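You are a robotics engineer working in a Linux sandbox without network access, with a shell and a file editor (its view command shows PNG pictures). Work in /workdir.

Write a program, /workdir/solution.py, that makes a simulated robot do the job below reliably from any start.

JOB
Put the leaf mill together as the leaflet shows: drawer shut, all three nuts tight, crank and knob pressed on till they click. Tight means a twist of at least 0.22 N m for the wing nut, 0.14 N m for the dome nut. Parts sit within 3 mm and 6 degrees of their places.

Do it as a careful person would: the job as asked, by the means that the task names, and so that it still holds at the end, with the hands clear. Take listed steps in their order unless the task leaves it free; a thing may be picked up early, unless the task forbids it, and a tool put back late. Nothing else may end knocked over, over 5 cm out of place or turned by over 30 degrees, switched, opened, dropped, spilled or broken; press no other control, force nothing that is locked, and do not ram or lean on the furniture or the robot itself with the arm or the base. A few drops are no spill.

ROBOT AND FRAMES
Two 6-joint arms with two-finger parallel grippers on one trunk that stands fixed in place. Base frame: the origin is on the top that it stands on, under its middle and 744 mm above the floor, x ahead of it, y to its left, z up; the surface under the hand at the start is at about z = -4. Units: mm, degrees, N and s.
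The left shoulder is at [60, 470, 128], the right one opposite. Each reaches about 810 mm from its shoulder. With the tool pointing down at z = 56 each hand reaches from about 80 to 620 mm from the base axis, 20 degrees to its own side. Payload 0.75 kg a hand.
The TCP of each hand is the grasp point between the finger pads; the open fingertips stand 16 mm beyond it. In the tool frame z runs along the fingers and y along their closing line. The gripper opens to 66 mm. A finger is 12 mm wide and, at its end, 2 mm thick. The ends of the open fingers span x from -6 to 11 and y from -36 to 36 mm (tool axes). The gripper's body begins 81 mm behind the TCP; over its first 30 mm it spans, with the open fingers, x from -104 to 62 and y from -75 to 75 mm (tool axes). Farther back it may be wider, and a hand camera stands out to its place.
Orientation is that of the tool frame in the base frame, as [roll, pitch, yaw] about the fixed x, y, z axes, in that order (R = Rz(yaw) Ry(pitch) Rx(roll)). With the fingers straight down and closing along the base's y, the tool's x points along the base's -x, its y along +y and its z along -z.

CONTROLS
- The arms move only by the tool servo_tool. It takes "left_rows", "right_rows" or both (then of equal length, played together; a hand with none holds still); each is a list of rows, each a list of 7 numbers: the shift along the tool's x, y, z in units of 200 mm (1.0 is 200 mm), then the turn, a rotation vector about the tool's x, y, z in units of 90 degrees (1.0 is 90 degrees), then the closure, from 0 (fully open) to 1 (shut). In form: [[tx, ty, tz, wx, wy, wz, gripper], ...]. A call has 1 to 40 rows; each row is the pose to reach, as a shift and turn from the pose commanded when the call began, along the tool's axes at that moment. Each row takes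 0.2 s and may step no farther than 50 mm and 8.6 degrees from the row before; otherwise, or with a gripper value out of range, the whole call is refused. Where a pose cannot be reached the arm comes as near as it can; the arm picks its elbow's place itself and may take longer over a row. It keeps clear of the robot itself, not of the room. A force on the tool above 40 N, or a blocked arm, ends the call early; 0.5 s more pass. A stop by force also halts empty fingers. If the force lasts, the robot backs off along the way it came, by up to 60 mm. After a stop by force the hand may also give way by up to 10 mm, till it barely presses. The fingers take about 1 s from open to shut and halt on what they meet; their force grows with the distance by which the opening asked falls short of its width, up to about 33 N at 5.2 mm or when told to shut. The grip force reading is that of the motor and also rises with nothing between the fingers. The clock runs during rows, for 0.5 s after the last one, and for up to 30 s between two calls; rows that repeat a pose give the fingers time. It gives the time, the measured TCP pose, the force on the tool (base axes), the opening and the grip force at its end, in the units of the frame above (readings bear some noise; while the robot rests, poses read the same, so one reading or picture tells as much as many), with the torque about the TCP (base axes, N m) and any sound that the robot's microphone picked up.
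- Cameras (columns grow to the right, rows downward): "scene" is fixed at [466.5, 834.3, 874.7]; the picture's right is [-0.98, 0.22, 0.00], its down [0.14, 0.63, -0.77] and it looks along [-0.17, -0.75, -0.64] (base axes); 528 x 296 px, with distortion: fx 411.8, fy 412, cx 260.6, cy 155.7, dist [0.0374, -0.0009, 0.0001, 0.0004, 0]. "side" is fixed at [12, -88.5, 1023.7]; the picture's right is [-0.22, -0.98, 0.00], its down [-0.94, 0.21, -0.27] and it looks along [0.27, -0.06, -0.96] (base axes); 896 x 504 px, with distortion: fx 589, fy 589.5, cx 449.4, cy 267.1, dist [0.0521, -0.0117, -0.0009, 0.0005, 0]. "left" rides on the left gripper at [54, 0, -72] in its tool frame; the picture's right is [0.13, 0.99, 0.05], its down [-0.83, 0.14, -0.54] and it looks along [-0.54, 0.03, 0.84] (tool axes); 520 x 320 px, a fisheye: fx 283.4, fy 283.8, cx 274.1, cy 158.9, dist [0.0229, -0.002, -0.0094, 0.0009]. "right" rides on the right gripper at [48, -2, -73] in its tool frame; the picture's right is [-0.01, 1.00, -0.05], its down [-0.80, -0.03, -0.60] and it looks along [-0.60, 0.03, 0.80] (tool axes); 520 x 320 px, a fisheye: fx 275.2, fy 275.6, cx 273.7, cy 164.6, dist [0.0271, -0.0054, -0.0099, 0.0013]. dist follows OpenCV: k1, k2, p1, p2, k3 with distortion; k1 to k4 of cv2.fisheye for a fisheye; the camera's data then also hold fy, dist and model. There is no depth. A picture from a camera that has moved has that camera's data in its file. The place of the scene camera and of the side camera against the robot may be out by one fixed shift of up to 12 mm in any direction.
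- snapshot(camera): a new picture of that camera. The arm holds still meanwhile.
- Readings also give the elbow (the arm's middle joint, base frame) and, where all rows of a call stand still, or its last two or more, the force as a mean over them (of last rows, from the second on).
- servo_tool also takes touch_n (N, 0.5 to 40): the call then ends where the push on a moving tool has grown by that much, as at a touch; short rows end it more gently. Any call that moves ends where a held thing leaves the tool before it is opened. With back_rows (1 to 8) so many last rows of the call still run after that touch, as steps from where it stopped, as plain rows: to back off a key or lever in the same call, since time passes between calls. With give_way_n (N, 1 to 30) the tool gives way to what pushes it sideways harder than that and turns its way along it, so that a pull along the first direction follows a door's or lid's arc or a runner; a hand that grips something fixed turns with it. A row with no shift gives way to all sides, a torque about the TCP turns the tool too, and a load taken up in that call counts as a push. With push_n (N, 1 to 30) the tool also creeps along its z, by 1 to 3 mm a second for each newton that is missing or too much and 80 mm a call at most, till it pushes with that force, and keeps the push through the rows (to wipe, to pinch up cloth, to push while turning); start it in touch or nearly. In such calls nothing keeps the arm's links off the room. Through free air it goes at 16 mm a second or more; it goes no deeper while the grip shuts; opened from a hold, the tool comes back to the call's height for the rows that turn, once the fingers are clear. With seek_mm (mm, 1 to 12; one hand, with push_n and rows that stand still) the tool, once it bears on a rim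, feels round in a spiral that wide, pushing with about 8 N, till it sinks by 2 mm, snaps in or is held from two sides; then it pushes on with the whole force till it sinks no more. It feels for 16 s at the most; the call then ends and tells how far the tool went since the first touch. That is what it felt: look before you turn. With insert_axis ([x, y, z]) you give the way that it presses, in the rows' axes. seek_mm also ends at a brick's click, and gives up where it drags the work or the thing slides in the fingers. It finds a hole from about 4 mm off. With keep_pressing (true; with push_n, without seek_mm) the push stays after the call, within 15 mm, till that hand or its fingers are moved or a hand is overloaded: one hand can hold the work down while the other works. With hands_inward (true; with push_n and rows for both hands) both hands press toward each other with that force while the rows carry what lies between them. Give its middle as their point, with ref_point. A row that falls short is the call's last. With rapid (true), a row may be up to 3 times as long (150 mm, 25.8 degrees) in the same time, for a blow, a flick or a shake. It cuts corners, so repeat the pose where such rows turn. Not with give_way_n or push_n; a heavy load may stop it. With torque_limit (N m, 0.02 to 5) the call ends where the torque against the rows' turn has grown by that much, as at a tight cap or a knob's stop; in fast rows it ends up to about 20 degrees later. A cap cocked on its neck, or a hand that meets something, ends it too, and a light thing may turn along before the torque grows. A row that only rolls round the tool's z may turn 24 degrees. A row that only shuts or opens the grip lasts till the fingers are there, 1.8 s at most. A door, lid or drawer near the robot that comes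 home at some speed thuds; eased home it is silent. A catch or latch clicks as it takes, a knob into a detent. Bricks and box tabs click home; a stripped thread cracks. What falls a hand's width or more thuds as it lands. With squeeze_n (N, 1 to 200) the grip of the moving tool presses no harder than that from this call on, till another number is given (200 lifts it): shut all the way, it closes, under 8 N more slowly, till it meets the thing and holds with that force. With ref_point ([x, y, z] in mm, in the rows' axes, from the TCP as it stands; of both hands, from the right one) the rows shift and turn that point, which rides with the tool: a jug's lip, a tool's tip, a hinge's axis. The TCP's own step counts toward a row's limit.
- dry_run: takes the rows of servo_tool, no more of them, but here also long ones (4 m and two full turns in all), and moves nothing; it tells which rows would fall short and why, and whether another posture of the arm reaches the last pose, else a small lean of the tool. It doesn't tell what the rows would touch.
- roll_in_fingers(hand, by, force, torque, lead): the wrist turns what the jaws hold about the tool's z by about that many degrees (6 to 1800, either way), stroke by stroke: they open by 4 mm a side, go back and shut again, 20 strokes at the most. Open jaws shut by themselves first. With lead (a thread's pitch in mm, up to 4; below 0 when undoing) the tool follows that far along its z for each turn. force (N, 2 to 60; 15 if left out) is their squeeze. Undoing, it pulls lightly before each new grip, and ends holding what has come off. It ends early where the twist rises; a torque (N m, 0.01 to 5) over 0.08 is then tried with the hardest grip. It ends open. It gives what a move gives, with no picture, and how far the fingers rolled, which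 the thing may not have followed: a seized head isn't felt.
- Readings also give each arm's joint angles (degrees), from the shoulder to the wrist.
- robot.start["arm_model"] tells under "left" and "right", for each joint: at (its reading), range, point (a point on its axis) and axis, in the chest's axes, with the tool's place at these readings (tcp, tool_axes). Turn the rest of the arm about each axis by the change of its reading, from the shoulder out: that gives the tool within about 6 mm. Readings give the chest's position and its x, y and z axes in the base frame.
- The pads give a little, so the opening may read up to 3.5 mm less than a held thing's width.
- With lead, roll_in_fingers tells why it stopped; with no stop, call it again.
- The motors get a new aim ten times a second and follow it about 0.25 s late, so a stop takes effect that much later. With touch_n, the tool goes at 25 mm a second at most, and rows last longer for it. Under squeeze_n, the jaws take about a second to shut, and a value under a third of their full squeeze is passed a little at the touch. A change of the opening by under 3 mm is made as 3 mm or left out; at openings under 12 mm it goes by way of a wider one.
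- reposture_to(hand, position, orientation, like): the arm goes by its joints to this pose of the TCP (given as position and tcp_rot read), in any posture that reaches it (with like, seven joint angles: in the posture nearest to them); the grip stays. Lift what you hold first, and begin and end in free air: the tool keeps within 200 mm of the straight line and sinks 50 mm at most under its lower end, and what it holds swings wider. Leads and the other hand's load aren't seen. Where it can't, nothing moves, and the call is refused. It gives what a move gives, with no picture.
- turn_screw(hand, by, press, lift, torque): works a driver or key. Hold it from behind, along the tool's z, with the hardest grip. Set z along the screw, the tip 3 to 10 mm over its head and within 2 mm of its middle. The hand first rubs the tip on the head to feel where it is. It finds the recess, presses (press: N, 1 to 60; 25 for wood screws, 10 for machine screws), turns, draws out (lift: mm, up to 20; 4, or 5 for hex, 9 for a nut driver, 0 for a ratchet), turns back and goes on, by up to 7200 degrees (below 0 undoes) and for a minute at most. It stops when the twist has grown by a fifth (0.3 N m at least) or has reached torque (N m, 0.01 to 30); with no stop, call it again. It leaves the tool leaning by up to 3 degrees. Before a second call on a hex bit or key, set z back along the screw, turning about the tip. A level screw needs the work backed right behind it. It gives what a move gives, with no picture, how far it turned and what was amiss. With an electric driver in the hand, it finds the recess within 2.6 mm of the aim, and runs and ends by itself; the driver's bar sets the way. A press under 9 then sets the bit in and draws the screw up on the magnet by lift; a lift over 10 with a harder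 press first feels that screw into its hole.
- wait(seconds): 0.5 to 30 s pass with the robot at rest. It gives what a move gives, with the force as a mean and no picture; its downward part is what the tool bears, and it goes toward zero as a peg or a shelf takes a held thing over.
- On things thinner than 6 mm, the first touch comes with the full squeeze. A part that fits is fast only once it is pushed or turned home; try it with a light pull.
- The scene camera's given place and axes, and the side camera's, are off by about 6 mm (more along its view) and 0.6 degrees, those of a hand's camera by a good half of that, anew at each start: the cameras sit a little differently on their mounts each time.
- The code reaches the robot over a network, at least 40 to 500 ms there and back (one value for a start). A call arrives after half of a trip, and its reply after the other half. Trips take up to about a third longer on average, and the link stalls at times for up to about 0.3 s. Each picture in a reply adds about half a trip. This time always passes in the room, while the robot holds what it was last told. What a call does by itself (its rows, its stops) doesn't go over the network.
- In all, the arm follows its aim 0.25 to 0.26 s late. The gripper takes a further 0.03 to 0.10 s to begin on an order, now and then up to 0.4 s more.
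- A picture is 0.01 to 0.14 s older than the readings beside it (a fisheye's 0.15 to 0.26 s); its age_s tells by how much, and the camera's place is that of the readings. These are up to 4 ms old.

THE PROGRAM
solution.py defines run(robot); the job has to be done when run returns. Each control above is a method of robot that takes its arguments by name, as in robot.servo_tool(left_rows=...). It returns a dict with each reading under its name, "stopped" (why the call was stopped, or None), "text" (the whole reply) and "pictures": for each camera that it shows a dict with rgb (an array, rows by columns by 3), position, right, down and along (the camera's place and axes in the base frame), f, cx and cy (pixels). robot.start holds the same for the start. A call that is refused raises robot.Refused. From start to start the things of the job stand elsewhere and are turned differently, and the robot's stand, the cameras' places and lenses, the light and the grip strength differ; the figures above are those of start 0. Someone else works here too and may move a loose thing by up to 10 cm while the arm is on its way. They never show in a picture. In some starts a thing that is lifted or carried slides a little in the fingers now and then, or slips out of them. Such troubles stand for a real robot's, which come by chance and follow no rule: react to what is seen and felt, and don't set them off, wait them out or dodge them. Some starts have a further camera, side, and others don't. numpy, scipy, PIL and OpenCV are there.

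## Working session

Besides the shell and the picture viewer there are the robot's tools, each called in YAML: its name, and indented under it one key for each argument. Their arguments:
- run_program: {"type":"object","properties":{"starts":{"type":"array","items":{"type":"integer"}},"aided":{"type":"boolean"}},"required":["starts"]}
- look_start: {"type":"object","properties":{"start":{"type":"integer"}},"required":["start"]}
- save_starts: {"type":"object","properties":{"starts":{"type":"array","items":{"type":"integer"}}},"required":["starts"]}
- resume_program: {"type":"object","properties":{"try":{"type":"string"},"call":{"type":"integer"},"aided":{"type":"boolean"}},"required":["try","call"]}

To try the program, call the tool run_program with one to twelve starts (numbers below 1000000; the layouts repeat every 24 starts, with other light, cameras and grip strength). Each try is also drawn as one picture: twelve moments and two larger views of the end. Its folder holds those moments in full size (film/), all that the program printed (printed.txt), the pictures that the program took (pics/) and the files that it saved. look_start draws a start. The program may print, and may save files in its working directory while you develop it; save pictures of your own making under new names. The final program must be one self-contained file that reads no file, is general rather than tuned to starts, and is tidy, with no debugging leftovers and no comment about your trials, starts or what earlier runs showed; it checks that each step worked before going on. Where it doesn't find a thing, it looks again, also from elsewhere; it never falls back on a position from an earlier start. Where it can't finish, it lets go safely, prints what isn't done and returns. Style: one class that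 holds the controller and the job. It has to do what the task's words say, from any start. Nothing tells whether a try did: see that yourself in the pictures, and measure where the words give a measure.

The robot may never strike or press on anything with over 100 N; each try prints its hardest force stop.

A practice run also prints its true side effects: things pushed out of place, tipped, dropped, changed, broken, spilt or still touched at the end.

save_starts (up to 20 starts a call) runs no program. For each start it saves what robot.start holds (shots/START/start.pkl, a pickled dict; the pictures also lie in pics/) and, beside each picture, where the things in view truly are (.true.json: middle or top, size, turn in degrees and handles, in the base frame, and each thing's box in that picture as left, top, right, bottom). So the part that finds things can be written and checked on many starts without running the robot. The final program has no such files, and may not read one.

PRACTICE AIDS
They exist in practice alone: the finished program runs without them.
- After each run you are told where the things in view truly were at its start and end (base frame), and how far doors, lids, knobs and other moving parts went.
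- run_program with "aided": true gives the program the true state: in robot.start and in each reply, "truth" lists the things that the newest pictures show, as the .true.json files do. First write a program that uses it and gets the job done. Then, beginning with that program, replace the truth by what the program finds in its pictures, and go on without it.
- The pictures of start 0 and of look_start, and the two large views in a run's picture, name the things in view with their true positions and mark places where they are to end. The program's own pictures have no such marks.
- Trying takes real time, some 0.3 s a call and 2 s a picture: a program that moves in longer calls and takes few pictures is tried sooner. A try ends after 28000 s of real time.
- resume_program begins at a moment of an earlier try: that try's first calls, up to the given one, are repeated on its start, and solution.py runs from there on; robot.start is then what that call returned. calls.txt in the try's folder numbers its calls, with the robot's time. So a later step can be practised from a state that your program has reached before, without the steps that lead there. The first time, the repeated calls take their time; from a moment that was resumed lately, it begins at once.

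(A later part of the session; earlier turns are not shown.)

```bash
cd /workdir && cat src/c_shape.py src/d_fit.py src/e_parts.py
```

```text
# ---------------------------------------------------------------- shapes

def lathe(*profile, at=np.eye(4)):
    """A body of revolution. Its profile lists (radius, height) from the bottom to the top;
    a third entry marks a rounded corner, which shows only as an outline."""
    corners = np.array([corner[:2] for corner in profile], float)
    along = np.roll(corners, -1, 0) - corners
    normals = unit(along[:, ::-1] * [1, -1])
    rows = []

    def swept(flat, angles):
        return np.c_[flat[0] * np.cos(angles), flat[0] * np.sin(angles), np.full(len(angles), flat[1])]

    for i, corner in enumerate(corners):
        angles = np.linspace(0, 2 * np.pi, round(corner[0] * 4.1), endpoint=False)
        rows.append(np.c_[swept(corner, angles), swept((1, 0), angles + np.pi / 2), swept(normals[i - 1], angles),
                          swept(normals[i], angles), np.full(len(angles), len(profile[i]) == 2)])
        angles, count = np.arange(40) * np.pi / 20, round(length(along[i]) / 1.53)
        for share in (np.arange(count) + 0.5) / max(count, 1):
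            rows.append(np.c_[swept(corner + along[i] * share, angles), swept(unit(along[i]), angles),
                              swept(normals[i], angles - np.pi / 40), swept(normals[i], angles + np.pi / 40), 0 * angles])
    rows = np.vstack(rows)
    rows[:, :12] = np.c_[apply(at, rows[:, :3]), (rows[:, 3:12].reshape(-1, 3) @ at[:3, :3].T).reshape(-1, 9)]

    def inside(points):
        local = apply(inverse(at), points)
        radius, height = np.hypot(local[..., 0], local[..., 1]), local[..., 2]
        result = np.zeros(radius.shape, bool)
        for (r, z), (dr, dz) in zip(corners, along):
            if dz:
                result ^= ((height > z) != (height > z + dz)) & (radius < r + dr * (height - z) / dz)
        return result

    return rows, inside


def block(xs, ys, zs, at=np.eye(4)):
    """A box; a single number stands for a span to both sides."""
    spans = np.array([span if np.ndim(span) else (-span, span) for span in (xs, ys, zs)], float)
    spans.sort()
    rows, axes = [], np.eye(3)
    for a, b, c in ((0, 1, 2), (1, 2, 0), (2, 0, 1)):
        count = max(1, round(np.ptp(spans[a]) / 1.53))
        for i, j in ((0, 0), (0, 1), (1, 0), (1, 1)):
            line = np.outer(spans[a, 0] + np.ptp(spans[a]) * (np.arange(count) + 0.5) / count, axes[a])
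            ways = np.array([axes[a], axes[b] * (2 * i - 1), axes[c] * (2 * j - 1)]) @ at[:3, :3].T
            rows.append(np.c_[apply(at, line + axes[b] * spans[b, i] + axes[c] * spans[c, j]),
                              np.tile([*ways.ravel(), 1], (count, 1))])

    def inside(points):
        local = apply(inverse(at), points)
        return ((local > spans[:, 0]) & (local <= spans[:, 1])).all(-1)

    return np.vstack(rows), inside


def rod(radius, low, high, x=0.0, y=0.0):
    return lathe((0, low), (radius, low), (radius, high), (0, high), at=pose((x, y, 0)))


def shape(*bodies, holes=()):
    """Joins bodies and cuts holes. The result holds points on all edges and outlines, each
    with its direction and its two faces' normals, and a 1 mm grid of what is solid."""

    def inside(points):
        solid = np.any([test(points) for _, test in bodies], axis=0)
        for _, test in holes:
            solid &= ~test(points)
        return solid

    rows = [body[0] for body in bodies]
    for cut, _ in holes:
        rows.append(cut * [1, 1, 1, 1, 1, 1, -1, -1, 1, -1, -1, 1, 1])
    rows = np.vstack(rows)
    points, first, second, sharp = rows[:, :3], rows[:, 6:9], rows[:, 9:12], rows[:, 12] > 0
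    buried = inside(points + 0.3 * unit(first + second))
    flush = inside(points + 0.3 * (first - second)) != inside(points + 0.3 * (second - first))
    rows = rows[~buried & ~(flush & sharp) & inside(points - 0.3 * unit(first + second))]
    low, high = np.floor(points.min(0)) - 1, np.ceil(points.max(0)) + 2
    across = np.stack(np.meshgrid(0, *map(np.arange, low[1:], high[1:]), indexing="ij"), -1)[0]
    solid = np.array([inside(across + EX * x) for x in np.arange(low[0], high[0])])
    cells, skin = np.argwhere(solid) + low, np.argwhere(solid & ~binary_erosion(solid)) + low
    skin = skin[np.unique(skin // 2.5, axis=0, return_index=True)[1]]
    return SimpleNamespace(points=rows[:, :3], along=rows[:, 3:6], first=rows[:, 6:9], second=rows[:, 9:12],
                           sharp=rows[:, 12] > 0, low=low, solid=solid, top=points[:, 2].max(),
                           middle=cells.mean(0), core=np.random.default_rng(0).choice(cells, 150), skin=skin,
                           radius=np.linalg.norm(points[:, :2], axis=1).max())


def is_solid(form, points):
    cells = np.clip(np.rint(points - form.low).astype(int), 0, np.array(form.solid.shape) - 1)
    return form.solid[cells[..., 0], cells[..., 1], cells[..., 2]]


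# A finger's section at three heights along the tool's z: z, its span in x, its thickness.
FINGER = np.array([[-85, -23, 35, 30], [-55, -17, 33, 29], [-42, -14, 26, 27], [16, -1.5, 9.5, 2]])
PAD = np.array([3.5, 0.7, 15.5])  # the middle between the fingertips, in the tool frame


def finger_section(z):
    return [np.interp(z, FINGER[:, 0], FINGER[:, k]) for k in (1, 2, 3)]


def finger_points(opening):
    """Corners of the two fingers' sections (finger, section, corner, xyz) in the tool frame."""
    heights = np.array([-75, -65, -55, -42, -30, -18, -8, 0, 8, 16.0])
    back, front, thick = finger_section(heights)
    return np.array([[[x, PAD[1] + side * (opening / 2 + y), heights] for x in (back, front) for y in (0 * thick, thick)]
                     for side in (-1, 1)]).transpose(0, 3, 1, 2)


def hand_points(opening):
    """Points on the fingers, on the gripper's body and on the camera, in the tool frame."""
    points = []
    for z in (16, 12, 8, 3, -3, -10, -18, -26, -34, -42, -52, -62, -72):
        back, front, thick = finger_section(z)
        points += [(x, PAD[1] + side * (opening / 2 + y), z) for side in (-1, 1) for y in (0, thick)
                   for x in np.linspace(back, front, 4 if z > -20 else 6)]
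    points += [(x, y, -81) for x in np.linspace(-104, 62, 18) for y in np.linspace(-75, 75, 15)]
    points += [(x, y, -111) for x in (-104, -60, -20, 20, 62) for y in np.linspace(-75, 75, 5)]
    points += [(x, y, -64) for x in (44, 60, 76) for y in (-28, -14, 0, 14, 28)]
    return np.array(points)


def clear_of_fingers(view, opening):
    """The part of a hand camera's picture that shows the room."""
    tool = tool_poses(view.arm.name, view.joints[None], view.arm.errors)[0]
    mask = np.ones(view.rgb.shape[:2], np.uint8)
    for finger in project(view, apply(tool, finger_points(opening))):
        for lower, upper in zip(finger, finger[1:]):
            cv2.fillConvexPoly(mask, cv2.convexHull(np.vstack([lower, upper]).round().astype(np.int32)), 0)
    rows, columns = np.indices(mask.shape)
    mask[np.hypot(columns - view.middle[0], rows - view.middle[1]) > view.focal[0] * 1.02] = 0
    return cv2.erode(mask, disc(4), borderValue=0)


# ---------------------------------------------------------------- fitting shapes to pictures

def edge_field(rgb, sigma=0.8):
    """Per pixel: edge strength squared, split by the doubled angle of its normal, and its total."""
    image = cv2.GaussianBlur(rgb.astype(np.float32), (0, 0), sigma)
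    level = cv2.blur(image, (9, 9)) + 25
    dx, dy = (cv2.Sobel(image, cv2.CV_32F, *order, scale=1 / 8) / level for order in ((1, 0), (0, 1)))
    mean = np.full((1, 3), 1 / 3, np.float32)
    xx, yy, xy = cv2.transform(dx * dx, mean), cv2.transform(dy * dy, mean), cv2.transform(dx * dy, mean)
    return cv2.merge([xx - yy, 2 * xy, xx + yy])


def edge_response(view, pixels, normals):
    """At pixels (points, places, 2): the strength of edges across the normals, and the same as -1 to 1."""
    field = sample(view.edges, pixels)
    across = field[..., 0] * (normals[:, :1] ** 2 - normals[:, 1:] ** 2) + field[..., 1] * 2 * normals[:, :1] * normals[:, 1:]
    return across, across / (field[..., 2] + FAINT_EDGE ** 2)


FAINT_EDGE = 0.025
RAY_STEPS = np.r_[2.5:20:1.25, 20:120:3]


def hidden_by(thing, frame, points, eye):
    local, eye = apply(inverse(frame), points) / thing.scale, apply(inverse(frame), eye) / thing.scale
    return is_solid(thing.form, local[:, None] + unit(eye - local)[:, None] * RAY_STEPS[:, None]).any(1)


def seen_edges(thing, frame, view, others=()):
    """Numbers of the shape's points that show as an edge in this view."""
    form = thing.form
    to_eye = apply(inverse(frame), view.pose[:3, 3]) / thing.scale - form.points
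    first, second = (np.einsum("ij,ij->i", normal, to_eye) > 0 for normal in (form.first, form.second))
    chosen = np.flatnonzero((first != second) | (first & form.sharp))
    for blocker, where in [(None, None), (thing, frame)] + [(other, other.pose) for other in others]:
        if not len(chosen):
            break
        outward = unit(form.first[chosen] + form.second[chosen])
        points = apply(frame, (form.points[chosen] + 0.8 * outward) * thing.scale)
        if blocker is None:
            chosen = chosen[sample(view.clear, project(view, points)[:, None], cv2.INTER_NEAREST)[:, 0] > 0]
        else:
            chosen = chosen[~hidden_by(blocker, where, points, view.pose[:3, 3])]
    return chosen


def drawn_edges(thing, frame, view, chosen):
    """Edge points in the room, their pixels, their normals, and the pixels' change per mm."""
    points = apply(frame, thing.form.points[chosen] * thing.scale)
    pixels = project(view, points[:, None] + np.vstack([np.zeros(3), np.eye(3) * 0.1]))
    slope = (pixels[:, 1:] - pixels[:, :1]) * 10
    along = unit(np.einsum("ni,nij->nj", thing.form.along[chosen] @ frame[:3, :3].T, slope))
    return points, pixels[:, 0], along[:, ::-1] * [1, -1], slope


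def agreement(thing, frame, views, shifts=np.zeros((1, 3)), others=()):
    """For each shift of the frame: the share of the shape's edges that the pictures bear out."""
    total, count = np.zeros(len(shifts)), 8
    for view in views:
        chosen = seen_edges(thing, frame, view, others)
        chosen = chosen[::1 + len(chosen) * len(shifts) // 60000]
        if len(chosen):
            _, pixels, normals, slope = drawn_edges(thing, frame, view, chosen)
            total += edge_response(view, pixels[:, None] + shifts @ slope, normals)[1].sum(0)
            count += len(chosen)
    return total / count


def shift_grid(reach, step, first=EX, second=EY):
    marks = np.arange(-(reach // step), reach // step + 1) * step
    return np.array([first * a + second * b for a in marks for b in marks if np.hypot(a, b) <= reach])


def best_shift(thing, frames, views, shifts, others=()):
    scores = [agreement(thing, frame, views, shifts, others) for frame in frames]
    i, j = np.unravel_index(np.argmax(scores), np.shape(scores))
    return shifted(frames[i], shifts[j])


def edge_offsets(view, pixels, normals, reach):
    """How far along each normal the nearest clear edge lies, and how clear it is."""
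    steps = np.arange(-np.ceil(reach) - 1, np.ceil(reach) + 1.5)
    across, clarity = edge_response(view, pixels[:, None] + normals[:, None] * steps[:, None], normals)
    strength = np.sqrt(np.maximum(across, 0))
    before, here, after = strength[:, :-2], strength[:, 1:-1], strength[:, 2:]
    merit = (here >= before) * (here > after) * clarity[:, 1:-1] * np.sqrt(here) * np.exp(-0.5 * (steps[1:-1] / reach) ** 2)
    at = np.arange(len(pixels)), merit.argmax(1)
    offset = steps[1:-1][at[1]] + 0.5 * (after - before)[at] / np.maximum((2 * here - before - after)[at], 1e-6)
    return np.where(merit[at] > 0, offset, 0), np.where(merit[at] > 0, clarity[:, 1:-1][at], 0)


def fit(thing, frame, views, spread, others=(), reaches=(3, 2, 1.2), about=None, grow=0.0):
    """Refines a thing's pose. spread: how far it may shift along and turn about the axes of
    the frame about (its own by default); grow: by how many percent its size may be changed.
    Returns the pose and the share of edges matched."""
    about = frame if about is None else about
    stiffness, change, quality = np.maximum([*spread, grow], 1e-4) ** -2.0, np.zeros(7), 0.0
    local, scale = inverse(about) @ frame, thing.scale
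    for reach in reaches:
        seen = [(view, chosen) for view in views if len(chosen := seen_edges(thing, frame, view, others))]
        for _ in range(3 if seen else 0):
            rows = []
            for view, chosen in seen:
                points, pixels, normals, slope = drawn_edges(thing, frame, view, chosen)
                pull = np.einsum("nij,nj->ni", slope, normals)
                swell = np.einsum("ni,ni->n", pull, points - frame[:3, 3]) / 100
                pull, lever = pull @ about[:3, :3], apply(inverse(about), points) - change[:3]
                rows.append(np.c_[pull, np.radians(np.cross(lever, pull)), swell, *edge_offsets(view, pixels, normals, reach)])
            rows = np.vstack(rows)
            slope, offset = rows[:, :7], rows[:, 7]
            weight = rows[:, 8] / (1 + (offset / reach) ** 2) ** 2
            quality = weight.sum() / (len(weight) + 8)
            change += np.linalg.solve(slope.T * weight @ slope + np.diag(stiffness),
                                      slope.T @ (weight * offset) - stiffness * change)
            frame = about @ pose(change[:3], turn(change[3:6])) @ local
            if grow:
                thing.scale = scale * (1 + change[6] / 100)
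    return pose(frame[:3, 3], turn(turn_of(frame[:3, :3]))), quality


# ---------------------------------------------------------------- the parts, at their middle size

FRONT, SILL, SOCKET_TOP, DECK, STUD_TOP, STUD_SPAN = -47.0, 12.6, 66.9, 72.4, 123.8, 73.5
CRANK_THROW, SPINDLE_LENGTH = 78.3, 144.0


def tube(outer, inner, low, high):
    return lathe((inner, low), (outer, low), (outer, high), (inner, high))


def stud(low, high, thread, y=0.0):
    return lathe((0, low), (3.6, low), (3.6, high - thread, 0), (3.9, high - thread + 1), (3.9, high - 1, 0),
                 (3, high), (0, high), at=pose(EY * y))


def build_forms():
    """The shape of each thing. Its origin lies in the middle of its foot, its z points up,
    and in the finished mill all are turned alike."""
    wings = []
    for yaw in (0, 180):
        end = upright((0, 0, 0), yaw) @ pose((0, 13.6, 15.2), turn(EX * 47))
        wings += [block(1.8, (-10, 0), 4.9, at=end),
                  lathe((0, -1.8), (5, -1.8), (5, 1.8), (0, 1.8), at=end @ pose(axes=turn(EY * 90)))]
    return {
        "base": shape(block((FRONT, 49.7), 93, (55.3, DECK)), block((FRONT, 49.7), (40.4, 93), (SILL, 55.3)),
                      block((FRONT, 49.7), (-93, -40.4), (SILL, 55.3)), block((40, 49.7), 40.4, (SILL, 55.3)),
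                      block((-55.3, 58), 105, (0, SILL)), tube(32.2, 28.6, DECK, 76.4),
                      *[stud(DECK, STUD_TOP, 18, side * STUD_SPAN) for side in (-1, 1)],
                      holes=[lathe((12.2, 55.3), (19.2, 55.3), (19.2, DECK), (0, DECK), (0, 58.7), (9, 58.7),
                                   (9, SOCKET_TOP), (12.2, SOCKET_TOP))]),
        "drawer": shape(block((0, 80.5), 38.5, (0, 3)), block((0, 80.5), (35.7, 38.5), (3, 39.7)),
                        block((0, 80.5), (-38.5, -35.7), (3, 39.7)), block((77.7, 80.5), 35.7, (3, 39.7)),
                        block((0, 2.8), 35.7, (3, 39.7)), block((-8.5, 0), 44.3, (0, 44)),
                        lathe((0, 8.5), (3.5, 8.5), (3.5, 14.4), (8.2, 14.4), (8.2, 25), (0, 25),
                              at=pose((0, 0, 22.8), turn(EY * -90)))),
        "clamp plate": shape(block(28.1, 89, (0, 8.1)), holes=[
            rod(17.9, 0, 8.1), rod(4.3, 0, 8.1, 0, STUD_SPAN), rod(4.3, 0, 8.1, 0, -STUD_SPAN)]),
        "hopper": shape(lathe((14.1, 0), (16.8, 0), (16.8, 7), (25.9, 7), (35.8, 30, 0), (45, 56), (42.2, 56),
                              (33.3, 30, 0), (14.1, 10))),
        "peg block": shape(block(24.3, 24.3, (0, 32.5)), holes=[rod(4.3, 4, 32.5)]),
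        "bearing bar": shape(block(11.6, 51.6, (8, 15.3)), block(11.6, (47.1, 51.6), (0, 8)),
                             block(11.6, (-51.6, -47.1), (0, 8)), holes=[rod(6.9, 8, 15.3)]),
        "crank": shape(tube(10.4, 4.2, 0, 10.9), block(7, (5 - CRANK_THROW, -7), (0, 10.9)),
                       rod(9.6, 0, 10.9, 0, -CRANK_THROW), rod(2.9, 10.9, 31.3, 0, -CRANK_THROW)),
        "ring burr": shape(lathe((19.5, 0), (27, 0), (27, 27), (20.7, 27))),
        "cone burr": shape(lathe((4.4, 0), (17.8, 0), (9.3, 18.6, 0), (9.3, 25.4), (4.4, 25.4))),
        "foot bearing": shape(lathe((0, 0), (8.4, 0), (8.4, 23.4), (4.3, 23.4), (4.3, 4), (0, 4))),
        "spacer": shape(tube(8.6, 4.2, 0, 26.8)),
        "wing nut": shape(tube(7.9, 3.9, 0, 11.4), *wings),
        "flanged bush": shape(lathe((3.9, 0), (6.3, 0), (6.3, 6.5), (11.4, 6.5), (11.4, 14.3), (3.9, 14.3))),
        "nylon collar": shape(tube(10.6, 3.9, 0, 11.6)),
        "dome nut": shape(lathe((0, 0), (12.9, 0), (12.9, 11, 0), (11.6, 15, 0), (7.3, 18.5, 0), (0, 20.3, 0))),
        "knob": shape(lathe((0, 0), (8.9, 0), (8.9, 9.8, 0), (12, 14, 0), (13.7, 23, 0), (12.1, 29.9),
                            (6, 32.4, 0), (0, 33, 0))),
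        "spindle": shape(stud(0, SPINDLE_LENGTH, 13))}


def pinch(width, tip, x=0.0, y=0.0, yaws=(0,), leans=(0,), roll=0.0, gap=7.0):
    """Ways to take a part: the pads close on that width at x, y and reach down to the height
    tip. They come down with a gap to each side."""
    return [SimpleNamespace(width=width, point=np.array([x, y, tip]), lean=lean, gap=gap,
                            axes=turn(EX * roll) @ hand_axes(yaw, lean)) for yaw in yaws for lean in leans]


def hand_on(grasp, scale):
    """The tool's pose in the frame of the part that it takes."""
    corner = abs(grasp.axes[2] * [5.5, 0, 4]).sum()
    return pose(grasp.point * scale + EZ * corner - grasp.axes @ (PAD - 4 * EZ), grasp.axes)


def kind(tint, period=0, grasps=(), count=1, weight=0.0):
    """tint: the colour against the table's. period: the turn after which it looks the same, 0 if round."""
    return SimpleNamespace(tint=np.array(tint), period=period, grasps=list(grasps), count=count, weight=weight)


BRASS, RED, WOOD = (-0.43, 0.14, 0.7), (-0.35, 0.55, -0.18), (-0.35, 0.14, 0.14)
KINDS = {
    "base": kind(WOOD, 360),
    "drawer": kind(WOOD, 360, [grasp for y in (-17, 17) for grasp in pinch(11.3, 22, -2.85, y, (90, -90), (0, 20, -20))]),
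    "clamp plate": kind(RED, 180, pinch(56.2, 0, yaws=(90,), leans=(32,), gap=4)),
    "hopper": kind((-1.1, 0.44, 0.62), 0, pinch(2.7, 41, y=39.7, yaws=(0, 180), roll=-19.5)),
    "peg block": kind(WOOD, 90),
    "bearing bar": kind(RED, 180, pinch(23.2, 5, yaws=(90,))),
    "crank": kind((-0.46, -0.11, -0.21), 360, pinch(20.8, 2.5, yaws=(90, -90))),
    "ring burr": kind((-0.65, -0.04, -0.11), 0, pinch(54, 12, leans=(35,), gap=5)),
    "cone burr": kind((-0.32, -0.02, -0.04), 0, pinch(18.6, 17.5, leans=(33,))),
    "foot bearing": kind(BRASS, 0, pinch(16.8, 14, gap=5)),
    "spacer": kind((-0.9, -0.06, -0.17), 0, pinch(17.2, 14), count=2),
    "wing nut": kind(BRASS, 180, pinch(15.8, 3, yaws=(90,)), count=2),
    "flanged bush": kind(BRASS, 0, pinch(22.8, 7.5)),
    "nylon collar": kind((0.35, -0.08, -0.2), 0, pinch(21.2, 3)),
    "dome nut": kind(BRASS, 0, pinch(25.8, 3)),
    "knob": kind((-0.65, 0.12, -0.12), 0, pinch(27.4, 16)),
    "spindle": kind((-0.3, 0.0, 0.0), 0, pinch(7, 85))}

# The leaflet leans behind the mill; these points, in the mill's frame, keep the hands off it.
LEAFLET = np.array([(200 + 0.55 * z, y, z) for y in np.arange(-255, 230, 6.0) for z in np.arange(0, 290, 6.0)])
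```

```bash
cd /workdir && cat src/z1_move.py src/z2_see.py
```

```text
# ---------------------------------------------------------------- the robot and the job

class Trouble(Exception):
    """A step didn't work out."""


class MillBuilder:
    """Drives both arms, keeps track of the parts and puts the mill together."""

    def __init__(self, robot):
        self.robot, self.views, self.things = robot, [], []
        self.table, self.scale, self.mill, self.forms = -5.0, 1.0, None, build_forms()
        self.right, self.left = self.arms = [SimpleNamespace(
            name=name, errors=0 * ERROR_SPREAD, closure=0.0, load=None, grip=None, mounts=[]) for name in SIDES]
        self.note(robot.start)
        for arm in self.arms:
            self.lose_aim(arm, robot.start)

    # ------------------------------------------------------------ moving

    def note(self, reply):
        """Takes over the readings of a reply."""
        for arm in self.arms:
            axes = Rotation.from_euler("xyz", reply[f"{arm.name}_tcp_rot"], degrees=True).as_matrix()
            arm.read = pose(reply[f"{arm.name}_position"], axes)
            arm.joints = joints_at(arm.name, arm.read)
            arm.tool = tool_poses(arm.name, arm.joints[None], arm.errors)[0]
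            arm.opening, arm.force = reply[f"{arm.name}_opening"], np.array(reply[f"{arm.name}_ft_force"])
            arm.torque = np.array(reply[f"{arm.name}_wrist_torque"])
        return reply

    def lose_aim(self, arm, reply):
        """Estimates the commanded pose after the robot has changed it by itself."""
        torques = joint_torques(arm.name, arm.joints, -arm.force, 0 * EZ)
        pressed = read_pose(arm.name, arm.joints + joint_lag(arm.joints, np.zeros(6)) + torques * JOINT_GIVE)
        arm.aim, arm.landings = arm.read if "now the measured one" in reply["text"] else pressed, 0

    def command(self, arm, aims, **options):
        """Plays commanded poses as rows. The reply tells under "cut" whether they were cut short."""
        for first in range(0, len(aims), 20):
            steps = [inverse(arm.aim) @ aim for aim in aims[first:first + 20]]
            rows = [np.r_[step[:3, 3] / 200, turn_of(step[:3, :3]) / 90, arm.closure].tolist() for step in steps]
            reply = self.note(self.robot.servo_tool(**{f"{arm.name}_rows": rows}, **options))
            reply["cut"] = bool(reply["stopped"]) or "now the measured one" in reply["text"] or "push_n" in options
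            if reply["cut"]:
                self.lose_aim(arm, reply)
                break
            arm.aim = aims[first + len(steps) - 1]
        return reply

    def follow(self, arm, path, push=None, **options):
        """Leads the joints' readings along a path, each aimed ahead by its lag. In free air, the
        landing corrects what is known of the commanded pose. In touch, push is the force to build up."""
        aims, last, way = [arm.aim], arm.joints, np.zeros(6)
        weight = arm.load.kind.weight * self.scale ** 3 if arm.load else 0.0
        for count, joints in enumerate(path, 1):
            way, last = np.clip(way + (joints - last) / 0.08, -1, 1), joints
            give = JOINT_GIVE * joint_torques(arm.name, joints, EZ * weight, PAD) if weight else 0
            pressed = 0 if push is None else JOINT_GIVE * joint_torques(arm.name, joints, push * count / len(path), PAD)
            lag = joint_lag(joints, np.clip(way + pressed / 0.15, -1, 1)) + give + pressed
            aims += line(aims[-1], read_pose(arm.name, joints + lag), 48, 8.3)
        reply = self.command(arm, aims[1:] + aims[-1:] * 2, **options)
        if push is None and not reply["cut"]:
            arm.landings += 1
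            miss = inverse(read_pose(arm.name, last)) @ arm.read
            gain = max(0.3, 1 / arm.landings) * min(1, (2 + 8 / arm.landings) / length(miss[:3, 3]))
            arm.aim = arm.aim @ pose(miss[:3, 3] * gain, turn(turn_of(miss[:3, :3]) * gain))
            print("      miss", arm.read[:3, :3] @ miss[:3, 3])
        return reply

    def glide(self, arm, goal, step=10.0, **options):
        """Moves the tool along a straight line, by step mm a row."""
        path = joints_for(arm, line(arm.tool, goal, step, max(2, step / 3), ease=True))
        if leeway(path).min() < -3:
            raise Trouble("a pose is out of reach")
        return self.follow(arm, path, **options)

    def settle(self, arm, goal, within=0.6):
        """Brings the tool to a pose in free air, trying again where it lands off."""
        for _ in range(5):
            if self.glide(arm, goal, 6)["stopped"]:
                raise Trouble("the hand met something")
            if length((goal[:3, 3] - arm.tool[:3, 3]) * [1, 1, 0.4]) < within:
                return
            if arm.force[2] > 10 and arm.tool[2, 3] > goal[2, 3] + 3:
                raise Trouble("the hand came down on something")

    def swing(self, arm, goal):
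        """Goes to a pose by the joints, without regard to what stands on the table."""
        if self.follow(arm, joint_path(arm, arm.joints, joints_for(arm, [goal])[0]))["stopped"]:
            raise Trouble("the hand met something")

    def room(self, *left_out):
        """A measure of how far points in the tool frame stay from everything, at many tool poses."""
        tree = cKDTree(np.vstack([apply(self.mill.pose, LEAFLET)] + [
            apply(thing.pose, thing.form.skin * thing.scale) for thing in self.things
            if not any(thing is other for other in left_out)]), balanced_tree=False)

        def clearance(tools, points, most=25.0):
            placed = points @ np.swapaxes(tools[..., :3, :3], -1, -2) + tools[..., None, :3, 3]
            return np.minimum(tree.query(placed, distance_upper_bound=most)[0].min(-1), most)

        return clearance

    def travel(self, arm, goal):
        """Goes up, across and down to a pose, as high as is needed to clear everything."""
        points, clearance = hand_points(arm.opening), self.room(arm.load)
        if arm.load:
            skin = arm.load.form.skin
            points = np.vstack([points, apply(arm.grip, skin[::1 + len(skin) // 500] * arm.load.scale)])
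        ends = np.array([arm.tool, goal])
        wanted, best = min(18.0, clearance(ends, points).min() + 8), None
        for height in ends[:, 2, 3].max() + np.arange(0, 260, 15):
            tops = shifted(ends, np.outer(height - ends[:, 2, 3], EZ))
            for _ in range(12):
                far = joints_for(arm, tops)[:, 2] < JOINT_RANGE[0, 2] + 2
                tops = shifted(tops, 8 * far[:, None] * unit((shoulder(arm.name) - tops[:, :3, 3]) * [1, 1, 0]))
                if not far.any():
                    break
            rise, fall = (joints_for(arm, line(*pair, 25, 7, ease=True)) for pair in ((arm.tool, tops[0]), (tops[1], goal)))
            across = np.array(joint_path(arm, rise[-1], joints_for(arm, tops)[1]))
            tools = tool_poses(arm.name, np.linspace(across[0], across[-1], 2 * len(across)), arm.errors)
            room = clearance(tools, points).min() + 3 * min(0, 2 + leeway(np.vstack([rise, fall])).min())
            if best is None or room > best[0]:
                best = room, np.vstack([rise, across, fall])
            if room >= wanted:
                break
        if best[0] < 3:
            raise Trouble("there is no free way")
        if self.follow(arm, best[1])["stopped"]:
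            raise Trouble("the hand was stopped on its way")

    def open_to(self, arm, opening, **options):
        """Sets the fingers, with the arm at rest."""
        arm.closure = float(np.clip(1 - opening / 66, 0, 1))
        return self.command(arm, [arm.aim] * 2, **options)

    # ------------------------------------------------------------ seeing

    def look(self, arm):
        """Takes a picture with a hand's camera."""
        picture = self.robot.snapshot(camera=arm.name)["pictures"][arm.name]
        if len(arm.mounts) < 10:
            axes = np.transpose([picture["right"], picture["down"], picture["along"]])
            arm.mounts.append(inverse(arm.read) @ pose(picture["position"], axes))
            mean = np.mean(arm.mounts, axis=0)
            arm.mount = pose(mean[:3, 3], Rotation.from_matrix(mean[:3, :3]).as_matrix())
            arm.focal = np.array([picture["f"], picture["fy"]])
        view = SimpleNamespace(arm=arm, joints=arm.joints, opening=arm.opening, rgb=np.asarray(picture["rgb"], np.uint8),
                               dist=picture["dist"], middle=np.array([picture["cx"], picture["cy"]]))
        place_view(view)
        view.edges, view.clear = edge_field(view.rgb), clear_of_fingers(view, arm.opening)
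        return view

    def survey(self):
        """Looks at the whole table with both hands and calibrates the arms on these views."""
        self.views = []
        for arm in (self.left, self.right):
            for x, y, z, yaw, lean, roll in LOOKOUTS[arm.name]:
                self.swing(arm, pose((x, y, z), hand_axes(yaw, lean) @ turn(EX * roll)))
                self.views.append(self.look(arm))
        self.table, disagreement = calibrate(self.arms, self.views, self.table, CALIBRATION_ROUNDS)
        for arm in self.arms:
            arm.tool = tool_poses(arm.name, arm.joints[None], arm.errors)[0]
        return disagreement

    def new_thing(self, name):
        return SimpleNamespace(name=name, kind=KINDS[name], form=self.forms[name], scale=self.scale, pose=None, fitted=False)

    def named(self, name):
        return [thing for thing in self.things if thing.name == name]

    def neighbours(self, thing, frame):
        """The things that may hide some of this one."""
        return [other for other in self.things if other is not thing and length(
            other.pose[:2, 3] - frame[:2, 3]) < other.form.radius + thing.form.radius + other.form.top]

    def likeness(self, thing, frame, views):
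        """How well edges and colour in the views bear out a thing at that pose; about 0.7 if it is there."""
        return agreement(thing, frame, views, others=self.neighbours(thing, frame))[0] - colour_penalty(
            thing, tint_of(thing, frame, views))

    def is_free(self, thing, frame):
        """Whether a thing could be there without reaching into another."""
        points = apply(frame, thing.form.core * thing.scale)
        return not any(is_solid(other.form, apply(inverse(other.pose), points) / other.scale).mean() > 0.15
                       for other in self.neighbours(thing, frame))

    def best_spot(self, thing, chart, views, rests):
        """The likeliest pose of a thing on the chart, and its likeness."""
        spots, results = [], [(-1.0, None)]
        for rest in rests:
            period = thing.kind.period if abs(rest[2, 2]) > 0.99 else 360
            yaws = np.arange(0, period or 1, min(12, 260 / thing.form.radius))
            spots += [(score, frame, period) for score, frame in chart.spots(thing, rest, yaws, 30) if self.is_free(thing, frame)]
        for _, frame, period in sorted(spots, key=lambda spot: -spot[0])[:3 + len(rests)]:
            near = nearest_views(thing, frame, views, 4)
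            frame, quality = fit(thing, frame, near, [3, 3, 0, 0, 0, 8 * bool(period)], reaches=(2, 1.2), about=pose(frame[:3, 3]))
            results.append((self.likeness(thing, frame, near) + (quality - 0.5) / 2, frame))
        return max(results, key=lambda result: result[0])

    def find_things(self):
        """Finds the mill's base, which tells the size of all parts, and then the parts."""
        chart = Chart(self.views, self.table, (20, -610), (620, 350))
        self.mill, guesses = self.new_thing("base"), []
        for self.mill.scale in np.arange(0.92, 1.13, 0.02):
            guesses.append((*chart.spots(self.mill, pose(EZ * self.table), np.arange(-16, 17, 2), 1)[0], self.mill.scale))
        _, frame, self.mill.scale = max(guesses, key=lambda guess: guess[0])
        self.mill.pose, _ = fit(self.mill, frame, nearest_views(self.mill, frame, self.views, 8), [5, 5, 0, 0, 0, 5], grow=3)
        self.scale, self.things = self.mill.scale, [self.mill]
        for name in list(KINDS)[1:-1]:
            for _ in range(KINDS[name].count):
                thing = self.new_thing(name)
                rest = pose(EZ * (self.table + 12.5 * self.scale * (name == "clamp plate")))
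                likeness, thing.pose = self.best_spot(thing, chart, self.views, [rest])
                print("found", name, round(likeness, 2), thing.pose[:3, 3], heading(thing.pose[:3, 0]).round())
                self.things.append(thing)
        self.things.append(self.new_thing("spindle"))
        self.things[-1].pose = shifted(self.named("peg block")[0].pose, EZ * 4.5 * self.scale)

    def measure_base(self):
        """Measures the base from close by, with the hand that will work on it."""
        views, middle = [], apply(self.mill.pose, EZ * DECK)
        for yaw, lean in ((130, 0), (90, 20), (50, -10), (0, 10), (-50, 0)):
            axes = hand_axes(yaw, lean)
            tool = pose(middle - axes @ [-20, 0, 95], axes)
            if leeway(joints_for(self.right, [tool]))[0] > 0:
                self.travel(self.right, tool)
                views.append(self.look(self.right))
        self.mill.pose, quality = fit(self.mill, self.mill.pose, views, [3, 3, 0.05, 0, 0, 3], grow=2, reaches=(2, 1.5, 1.2))
        print("base", quality, self.mill.pose[:3, 3], heading(self.mill.pose[:3, 0]), self.mill.scale, self.scale)
        self.scale = self.mill.scale
        for thing in self.things:
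            thing.scale = self.scale

    def refit(self, thing, views, reach=8.0):
        """Fits a resting thing anew near where it was last seen. Returns its likeness."""
        others, turns = self.neighbours(thing, thing.pose), thing.kind.period > 0 or abs(thing.pose[2, 2]) < 0.9
        frame = best_shift(thing, [thing.pose], views, shift_grid(reach, 0.8), others)
        frame, _ = fit(thing, frame, views, [3, 3, 0, 0, 0, 5 * turns], others, about=pose(frame[:3, 3]))
        likeness = self.likeness(thing, frame, views)
        print("refit", thing.name, round(likeness, 2), frame[:3, 3] - thing.pose[:3, 3])
        thing.pose = frame
        return likeness

    def check_grip(self, arm, views):
        """Sees how the load sits in the fingers."""
        thing = arm.load
        frame, quality = fit(thing, arm.tool @ arm.grip, views, [1.5, 0.4, 0.15, 0.3, 0.5, 1.0 * bool(thing.kind.period)],
                             about=arm.tool @ pose(PAD - 4 * EZ), reaches=(5, 3, 2, 1.5))
        d = inverse(arm.tool) @ frame
        print("grip", thing.name, round(quality, 2), d[:3, 3] - arm.grip[:3, 3], turn_of(d[:3, :3] @ arm.grip[:3, :3].T))
        arm.grip, thing.pose = inverse(arm.tool) @ frame, frame
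        return quality
```

```bash
cd /workdir && cat src/z3_job.py harness.py solution.py lg.sh sheet.py
```

```text
    # ------------------------------------------------------------ taking and putting down

    def stances(self, arm, thing, grasp, frame, clearance, rise):
        """The best of the like turns of a thing's frame for a grasp: its merit, and that frame."""
        turns = np.arange(0, 360, thing.kind.period or 15)
        frames = frame @ upright((0, 0, 0), turns)
        tools = frames @ hand_on(grasp, thing.scale)
        low, high = joints_for(arm, tools), joints_for(arm, shifted(tools, EZ * rise))
        merit = np.minimum(np.minimum(leeway(low), leeway(high)), 12) / 4 - np.abs(low[:, 5]) / 90
        reached = np.flatnonzero(np.minimum(leeway(low), leeway(high)) > 0)
        if not len(reached):
            return -np.inf, frame
        points = hand_points(min(66, grasp.width * thing.scale + 2 * grasp.gap))
        room = np.min([clearance(shifted(tools[reached], EZ * height), points, 9.0) for height in (0, 10, 25)], axis=0)
        merit = np.where(room > 2.0, merit[reached] + room, -np.inf)
        return merit.max(), frames[reached[merit.argmax()]]

    def choose_grasp(self, arm, thing, goal, rise, ignored=()):
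        """A grasp that suits a thing both where it is and at its goal, with the frames for the two."""
        here, there, options = self.room(thing), self.room(thing, *ignored), []
        for grasp in thing.kind.grasps:
            first, start = self.stances(arm, thing, grasp, thing.pose, here, 45)
            second, end = self.stances(arm, thing, grasp, goal, there, rise)
            options.append((first + second - abs(grasp.lean) / 10, grasp, start, end))
        best = max(options, key=lambda option: option[0])
        print("grasp", thing.name, arm.name, best[0])
        return best[1:] if np.isfinite(best[0]) else None

    def take(self, arm, thing, grasp):
        """Looks at a thing from close by, takes it and lifts it."""
        hand, width = hand_on(grasp, thing.scale), grasp.width * thing.scale
        arm.closure = max(0.0, 1 - (width + 2 * grasp.gap) / 66)
        above = (thing.form.top - grasp.point[2]) * thing.scale
        self.travel(arm, shifted(thing.pose @ hand, EZ * (above + 25)))
        view = self.look(arm)
        if thing.name == "spindle":
            block = self.named("peg block")[0]
            self.refit(block, [view])
            thing.pose = pose(block.pose[:3, 3] + EZ * 4.5 * self.scale, thing.pose[:3, :3])
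        else:
            self.refit(thing, [view])
        self.show(view, thing, "pre")
        self.settle(arm, shifted(thing.pose @ hand, EZ * (above + 5)), 1.5)
        self.settle(arm, shifted(thing.pose @ hand, EZ * 0.3), 0.8)
        self.open_to(arm, 0)
        print("width", thing.name, arm.opening, width)
        if abs(arm.opening - width + 1) > 4:
            raise Trouble(f"the {thing.name} is not between the fingers")
        arm.load, arm.grip = thing, inverse(arm.tool) @ thing.pose
        arm.grip[1, 3] = inverse(hand)[1, 3]
        self.glide(arm, shifted(arm.tool, EZ * (40 if thing.name == "spindle" else 20)), 6)
        view = self.look(arm)
        self.check_grip(arm, [view])
        self.show(view, thing, "held")

    def release(self, arm, gap=5.0, rise=30.0):
        """Lets go and lifts the hand off."""
        arm.load.pose, arm.load = arm.tool @ arm.grip, None
        self.open_to(arm, arm.opening + 2 * gap + 1)
        self.glide(arm, shifted(arm.tool, EZ * rise), 8)

    def pass_over(self, thing, goal, rise):
        """The left hand sets a thing down where the right one can take it."""
        arm, clearance = self.left, self.room(thing)
        spots = table_grid((150, -120), (440, 130), 20, self.table).reshape(-1, 3)
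        frames = upright(spots, heading(goal[:3, 0]))
        skin = thing.form.skin[::1 + len(thing.form.skin) // 150] * thing.scale
        reach = np.maximum(*[length(spots[:, :2] - shoulder(hand)[:2]) for hand in SIDES])
        merit = clearance(frames, skin, 45.0) - np.maximum(reach - 520, 0) / 4 - length(spots - thing.pose[:3, 3]) / 50
        for frame in frames[np.argsort(-merit)[:15]]:
            moved = SimpleNamespace(**{**vars(thing), "pose": frame})
            if (choice := self.choose_grasp(arm, thing, frame, 45)) and self.choose_grasp(self.right, moved, goal, rise):
                break
        else:
            raise Trouble(f"the {thing.name} can't be brought within reach")
        grasp, thing.pose, frame = choice
        self.travel(self.right, PARKED["right"])
        self.take(arm, thing, grasp)
        tool = frame @ inverse(arm.grip)
        self.travel(arm, shifted(tool, EZ * 20))
        self.glide(arm, shifted(tool, EZ * 4), 6)
        self.glide(arm, shifted(tool, EZ * -2), 2, push=0 * EZ)
        self.release(arm)
        thing.pose = upright((*thing.pose[:2, 3], self.table), heading(thing.pose[:3, 0]))
        self.travel(arm, PARKED["left"])

    def fetch(self, thing, goal, rise):
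        """Gets a part into the right hand. Returns the goal, turned as suits the hand."""
        if not (choice := self.choose_grasp(self.right, thing, goal, rise)):
            self.pass_over(thing, goal, rise)
            choice = self.choose_grasp(self.right, thing, goal, rise)
        grasp, thing.pose, goal = choice
        self.take(self.right, thing, grasp)
        return goal

    def seat(self, x, y, z):
        """A pose in the finished mill."""
        return self.mill.pose @ pose(np.array([x, y, z]) * self.scale)

    # ------------------------------------------------------------ the steps

    def lower(self, frame, step=4.0, force=0.0):
        """Moves the right hand's load straight to a pose, in touch. Returns how far it stays above."""
        arm = self.right
        self.glide(arm, frame @ inverse(arm.grip), step, push=-EZ * force)
        d=inverse(frame)@arm.tool@arm.grip;print('   off',d[:3,3]@frame[:3,:3].T,turn_of(d[:3,:3]))
        return (arm.tool @ arm.grip - frame)[2, 3]

    def press(self, arm, force, tool=None):
        """Presses with a force where the tool stands."""
        self.follow(arm, joints_for(arm, [arm.tool if tool is None else tool] * 5), push=force)

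    def find_spindle(self, views):
        """Sees how the spindle leans in its foot bearing."""
        spindle = self.named("spindle")[0]
        foot, others = pose(spindle.pose[:3, 3]), self.neighbours(spindle, spindle.pose)
        frames = foot @ pose(axes=turn(shift_grid(5.6, 0.4)))
        frame = frames[np.argmax([agreement(spindle, frame, views, others=others)[0] for frame in frames[:]])]
        old = spindle.pose
        spindle.pose, quality = fit(spindle, frame, views, [0.3, 0.3, 0.3, 1, 1, 0], others, about=foot)
        print("spindle", round(quality, 2), "tip", apply(spindle.pose, EZ * SPINDLE_LENGTH * self.scale) - self.seat(0, 0, 206.4)[:3, 3],
              "moved", apply(spindle.pose - old, EZ * SPINDLE_LENGTH * self.scale))

    def fit_drawer(self):
        arm, drawer = self.right, self.named("drawer")[0]
        mouth = self.fetch(drawer, self.seat(FRONT - 88, 0, SILL + 2), 40)
        self.travel(arm, shifted(mouth @ inverse(arm.grip), EZ * 20))
        self.check_grip(arm, [view := self.look(arm)])
        self.show(view, [drawer, self.mill], "hover")
        self.settle(arm, mouth @ inverse(arm.grip))
        for depth in (16, 55):
            self.lower(mouth @ pose(EX * depth))
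        self.release(arm, 4, 50)
        depth = apply(inverse(self.mill.pose), drawer.pose[:3, 3])[0] / self.scale
        axes = self.mill.pose[:3, :3] @ hand_axes(0, 15)
        start, end = (pose(self.seat(x - 21, 0, SILL + 17)[:3, 3] - axes @ PAD, axes) for x in (depth, FRONT))
        arm.closure = 0.5
        self.travel(arm, shifted(start, EZ * 40))
        self.settle(arm, start, 1.5)
        self.open_to(arm, 0)
        self.glide(arm, end, 4, push=0 * EZ)
        print('  tip', (arm.tool - end)[:3, 3])
        for force in (8, 16, 25):
            self.press(arm, self.mill.pose[:3, 0] * force, end)
            print('  tip', (arm.tool - end)[:3, 3])
        self.press(arm, 0 * EZ)
        self.open_to(arm, 33)
        self.glide(arm, shifted(arm.tool, EZ * 60 - EX * 15))
        drawer.pose = self.seat(FRONT, 0, SILL)
        self.show(self.look(arm), [drawer], "shut")

    def mount(self, thing, height, gates=(), force=3.0, y=0.0, threaded=False):
        arm, spindle = self.right, self.named("spindle")[0]
        tip = apply(spindle.pose, EZ * SPINDLE_LENGTH * self.scale)
        goal = self.seat(0, y, height)
        ways = [tip - goal[:3, 3]] * threaded + [EZ * (gate - height) * self.scale for gate in gates]
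        goal = self.fetch(thing, goal, ways[0][2] + 12)
        self.travel(arm, shifted(goal, ways[0] + EZ * 12) @ inverse(arm.grip))
        self.check_grip(arm, [view := self.look(arm)])
        self.show(view, [thing, self.mill], "hover")
        self.settle(arm, shifted(goal, ways[0] + EZ * 3) @ inverse(arm.grip))
        for way in ways:
            if way is not ways[0]:
                self.lower(shifted(goal, way + EZ * 3), 6)
            for attempt in range(6):
                if self.lower(shifted(goal, way - EZ * min(5, way[2])), 2) < 2.5:
                    break
                print("STUCK", thing.name, attempt)
                self.settle(arm, shifted(goal, way + EZ * 3 + turn(EZ * 144 * attempt) @ EX * (attempt > 0)) @ inverse(arm.grip))
            else:
                raise Trouble(f"the {thing.name} doesn't go on")
            if length(way[:2]) > 1:
                self.lower(shifted(goal, EZ * (way[2] - 9)), 3)
        self.lower(goal, 5)
        for f in sorted({3, force / 2, force}):
            self.press(arm, -EZ * f, goal @ inverse(arm.grip))
            print("   pressed", f, (arm.tool @ arm.grip - goal)[:3, 3])
        self.press(arm, 0 * EZ)
        self.release(arm, 4, ways[0][2] + 15)
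        thing.pose = pose((*goal[:2, 3], thing.pose[2, 3]), goal[:3, :3])
        views = [self.look(arm)]
        if threaded or thing is spindle:
            views = []
            for yaw in (10, 100):
                axes = hand_axes(yaw, 15)
                self.travel(arm, pose(self.seat(0, 0, 206)[:3, 3] - axes @ [-25, 0, 35], axes))
                views.append(self.look(arm))
            self.find_spindle(views)
        for view in views:
            self.show(view, [thing, spindle] if threaded else [thing], "done")
import os; os.environ['OPENBLAS_NUM_THREADS']='1'
from lib import *
import traceback
class Rob:
    def __init__(s,r): s.r=r;s.start=r.start;s.Refused=r.Refused;s.n=0;s.truth=r.start.get('truth');s.t=r.start.get('time_s',0);s.last=r.start
    def __getattr__(s,k):
        f=getattr(s.r,k)
        def g(**a):
            r=f(**a);s.n+=1
            if r.get('truth'): s.truth=r['truth']
            if 'time_s' in r and k!='snapshot':
                s.t=r['time_s'];s.last=r;h='left' if 'left_rows' in a or a.get('hand')=='left' else 'right'
                ex=[l for l in r['text'].split('\n') if not l.startswith(('left','right','chest','time_s','stops so far'))]
                op={x:y for x,y in a.items() if 'rows' not in x}
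                print(f"  #{s.n} {s.t:.0f}s {h[0]}",k if k!='servo_tool' else len(a[h+'_rows']),op or '',r[h+'_position'],r[h+'_tcp_rot'],'F',r[h+'_ft_force'],'Tz',r[h+'_wrist_torque'][2],'o',r[h+'_opening'],r[h+'_gripper_force'],ex or r['stopped'] or '')
            return r
        return g
def slim(v): return SimpleNamespace(**{k:x for k,x in vars(v).items() if k not in('edges','clear')})
def fat(v): v.edges=edge_field(v.rgb);v.clear=clear_of_fingers(v,v.opening);return v
def startno(): return int(os.getcwd().split('start')[-1].split('_')[0].split('/')[0])
NM={'powder drawer':'drawer','copper hopper':'hopper'}
class Dev(MillBuilder):
    k=0
    def show(s,view,things,tag,crop=True):
        things=things if isinstance(things,list) else [things];s.k+=1
        im=overlay(view,[(t,t.pose) for t in things],k=3,pad=30,crop=crop)
        im=fitsize(im,400,300);cv2.putText(im,f'{s.k} {tag}',(3,14),0,.5,(255,255,0));cv2.imwrite(f'v{s.k:03d}_{tag}.png',im[...,::-1])
        pickle.dump((slim2(view),[(t.name,t.pose,t.scale) for t in things+s.things],s.robot.truth),open(f'v{s.k:03d}_{tag}.pkl','wb'))
    def tell(s,*names):
        for t in s.robot.truth or []:
            if NM.get(t['name'],t['name']) in names: print('TRUE',t['name'],t['centre'],t['yaw'],t['tilt'],t['foot_top_z'],'mill z',(np.array(t['foot_top_z'])-s.z0)/s.scale)
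    def save(s,tag):
        s.robot.wait(seconds=.5)
        d={k:v for k,v in vars(s).items() if k not in('robot','views','forms')}
        for t in s.things: t.form=t.kind=None
        os.makedirs('/workdir/state',exist_ok=True)
        pickle.dump((d,s.robot.n),open(f'/workdir/state/{startno()}_{s.robot.t:.1f}_{tag}.pkl','wb'))
        for t in s.things: t.form,t.kind=s.forms[t.name],KINDS[t.name]
        print('SAVED',tag,'call',s.robot.n,s.robot.t)
    def load(s):
        import glob
        if not s.robot.t: s.z0=np.median([t['foot_top_z'][0] for t in s.robot.truth or [{'foot_top_z':[0]}]]);return None
        f=min(glob.glob(f'/workdir/state/{startno()}_*'),key=lambda f:(abs(float(f.split('_')[1])-s.robot.t),-os.path.getmtime(f)))
        d,s.robot.n=pickle.load(open(f,'rb'));vars(s).update(d);print('LOADED',f,s.robot.t)
        for t in s.things: t.form,t.kind=s.forms[t.name],KINDS[t.name]
        s.note(s.robot.start);return f.split('_')[2][:-4]
def slim2(v):
    v=slim(v);v.arm=SimpleNamespace(**{k:x for k,x in vars(v.arm).items() if k!='load'});return v
import sys; sys.path.insert(0,'/workdir')
from harness import *
def run(robot):
    sys.stdout=open('log.txt','w',buffering=1)
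    m=Dev(Rob(robot));tag=m.load();a=m.right;N=m.named
    steps=[('found',lambda:(print('cal',m.survey(),m.table),m.find_things(),m.measure_base())),
      ('drawer',m.fit_drawer),
      ('foot bearing',lambda:m.mount(N('foot bearing')[0],58.7,[SOCKET_TOP],24)),
      ('spindle',lambda:m.mount(N('spindle')[0],62.4,[82.1],12)),
      ('cone burr',lambda:m.mount(N('cone burr')[0],82.1,[],12,threaded=True)),
      ('ring burr',lambda:m.mount(N('ring burr')[0],DECK,[76.4],8,threaded=True)),
      ('spacer',lambda:m.mount(N('spacer')[0],DECK,[STUD_TOP],6,y=STUD_SPAN)),
      ('spacer2',lambda:m.mount(N('spacer')[1],DECK,[STUD_TOP],6,y=-STUD_SPAN))]
    try:
        for n,f in steps[[s[0] for s in steps].index(tag)+1 if tag else 0:]:
            print('STEP',n);f();m.tell(n.strip('2'),'spindle');m.save(n)
    except Exception: traceback.print_exc(file=sys.stdout)
#!/bin/bash
# lg.sh RUN from to [grep -v pattern]   compact log
sed -n "/STEP $2/,/STEP ${3:-ZZZ}/p" runs/$1/log.txt | grep -v "${4:-ZZZ}" | grep -v '^  File\|\^^\|^    [a-z].*(\| wait ' | sed -E 's/^  (#[0-9]+) [0-9]+s ([rl]) [0-9]+ +\[[^]]*\] \[[^]]*\] F/\1\2 F/; s/, /,/g; s/\[ +/[/g; s/  +/ /g; s/ Tz -?0.0[0-4]? / /' | cut -c1-${W:-170} | awk '{ if ($0 ~ /^ ?(miss|off|pressed|tip)/) printf " %s", $0; else printf "\n%s", $0 }'; echo
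import sys,glob,cv2,numpy as np
F=[f for a in sys.argv[2:] for f in sorted(glob.glob(a))];n=int(sys.argv[1]);ims=[cv2.imread(f) for f in F]
h=max(i.shape[0] for i in ims);w=max(i.shape[1] for i in ims)
ims=[cv2.copyMakeBorder(i,0,h-i.shape[0],0,w-i.shape[1],0) for i in ims]
while len(ims)%n: ims.append(0*ims[0])
o=np.vstack([np.hstack(ims[i:i+n]) for i in range(0,len(ims),n)]);s=min(1,1600/o.shape[1]);cv2.imwrite('/workdir/tmp/a.png',cv2.resize(o,None,fx=s,fy=s,interpolation=cv2.INTER_AREA))
```

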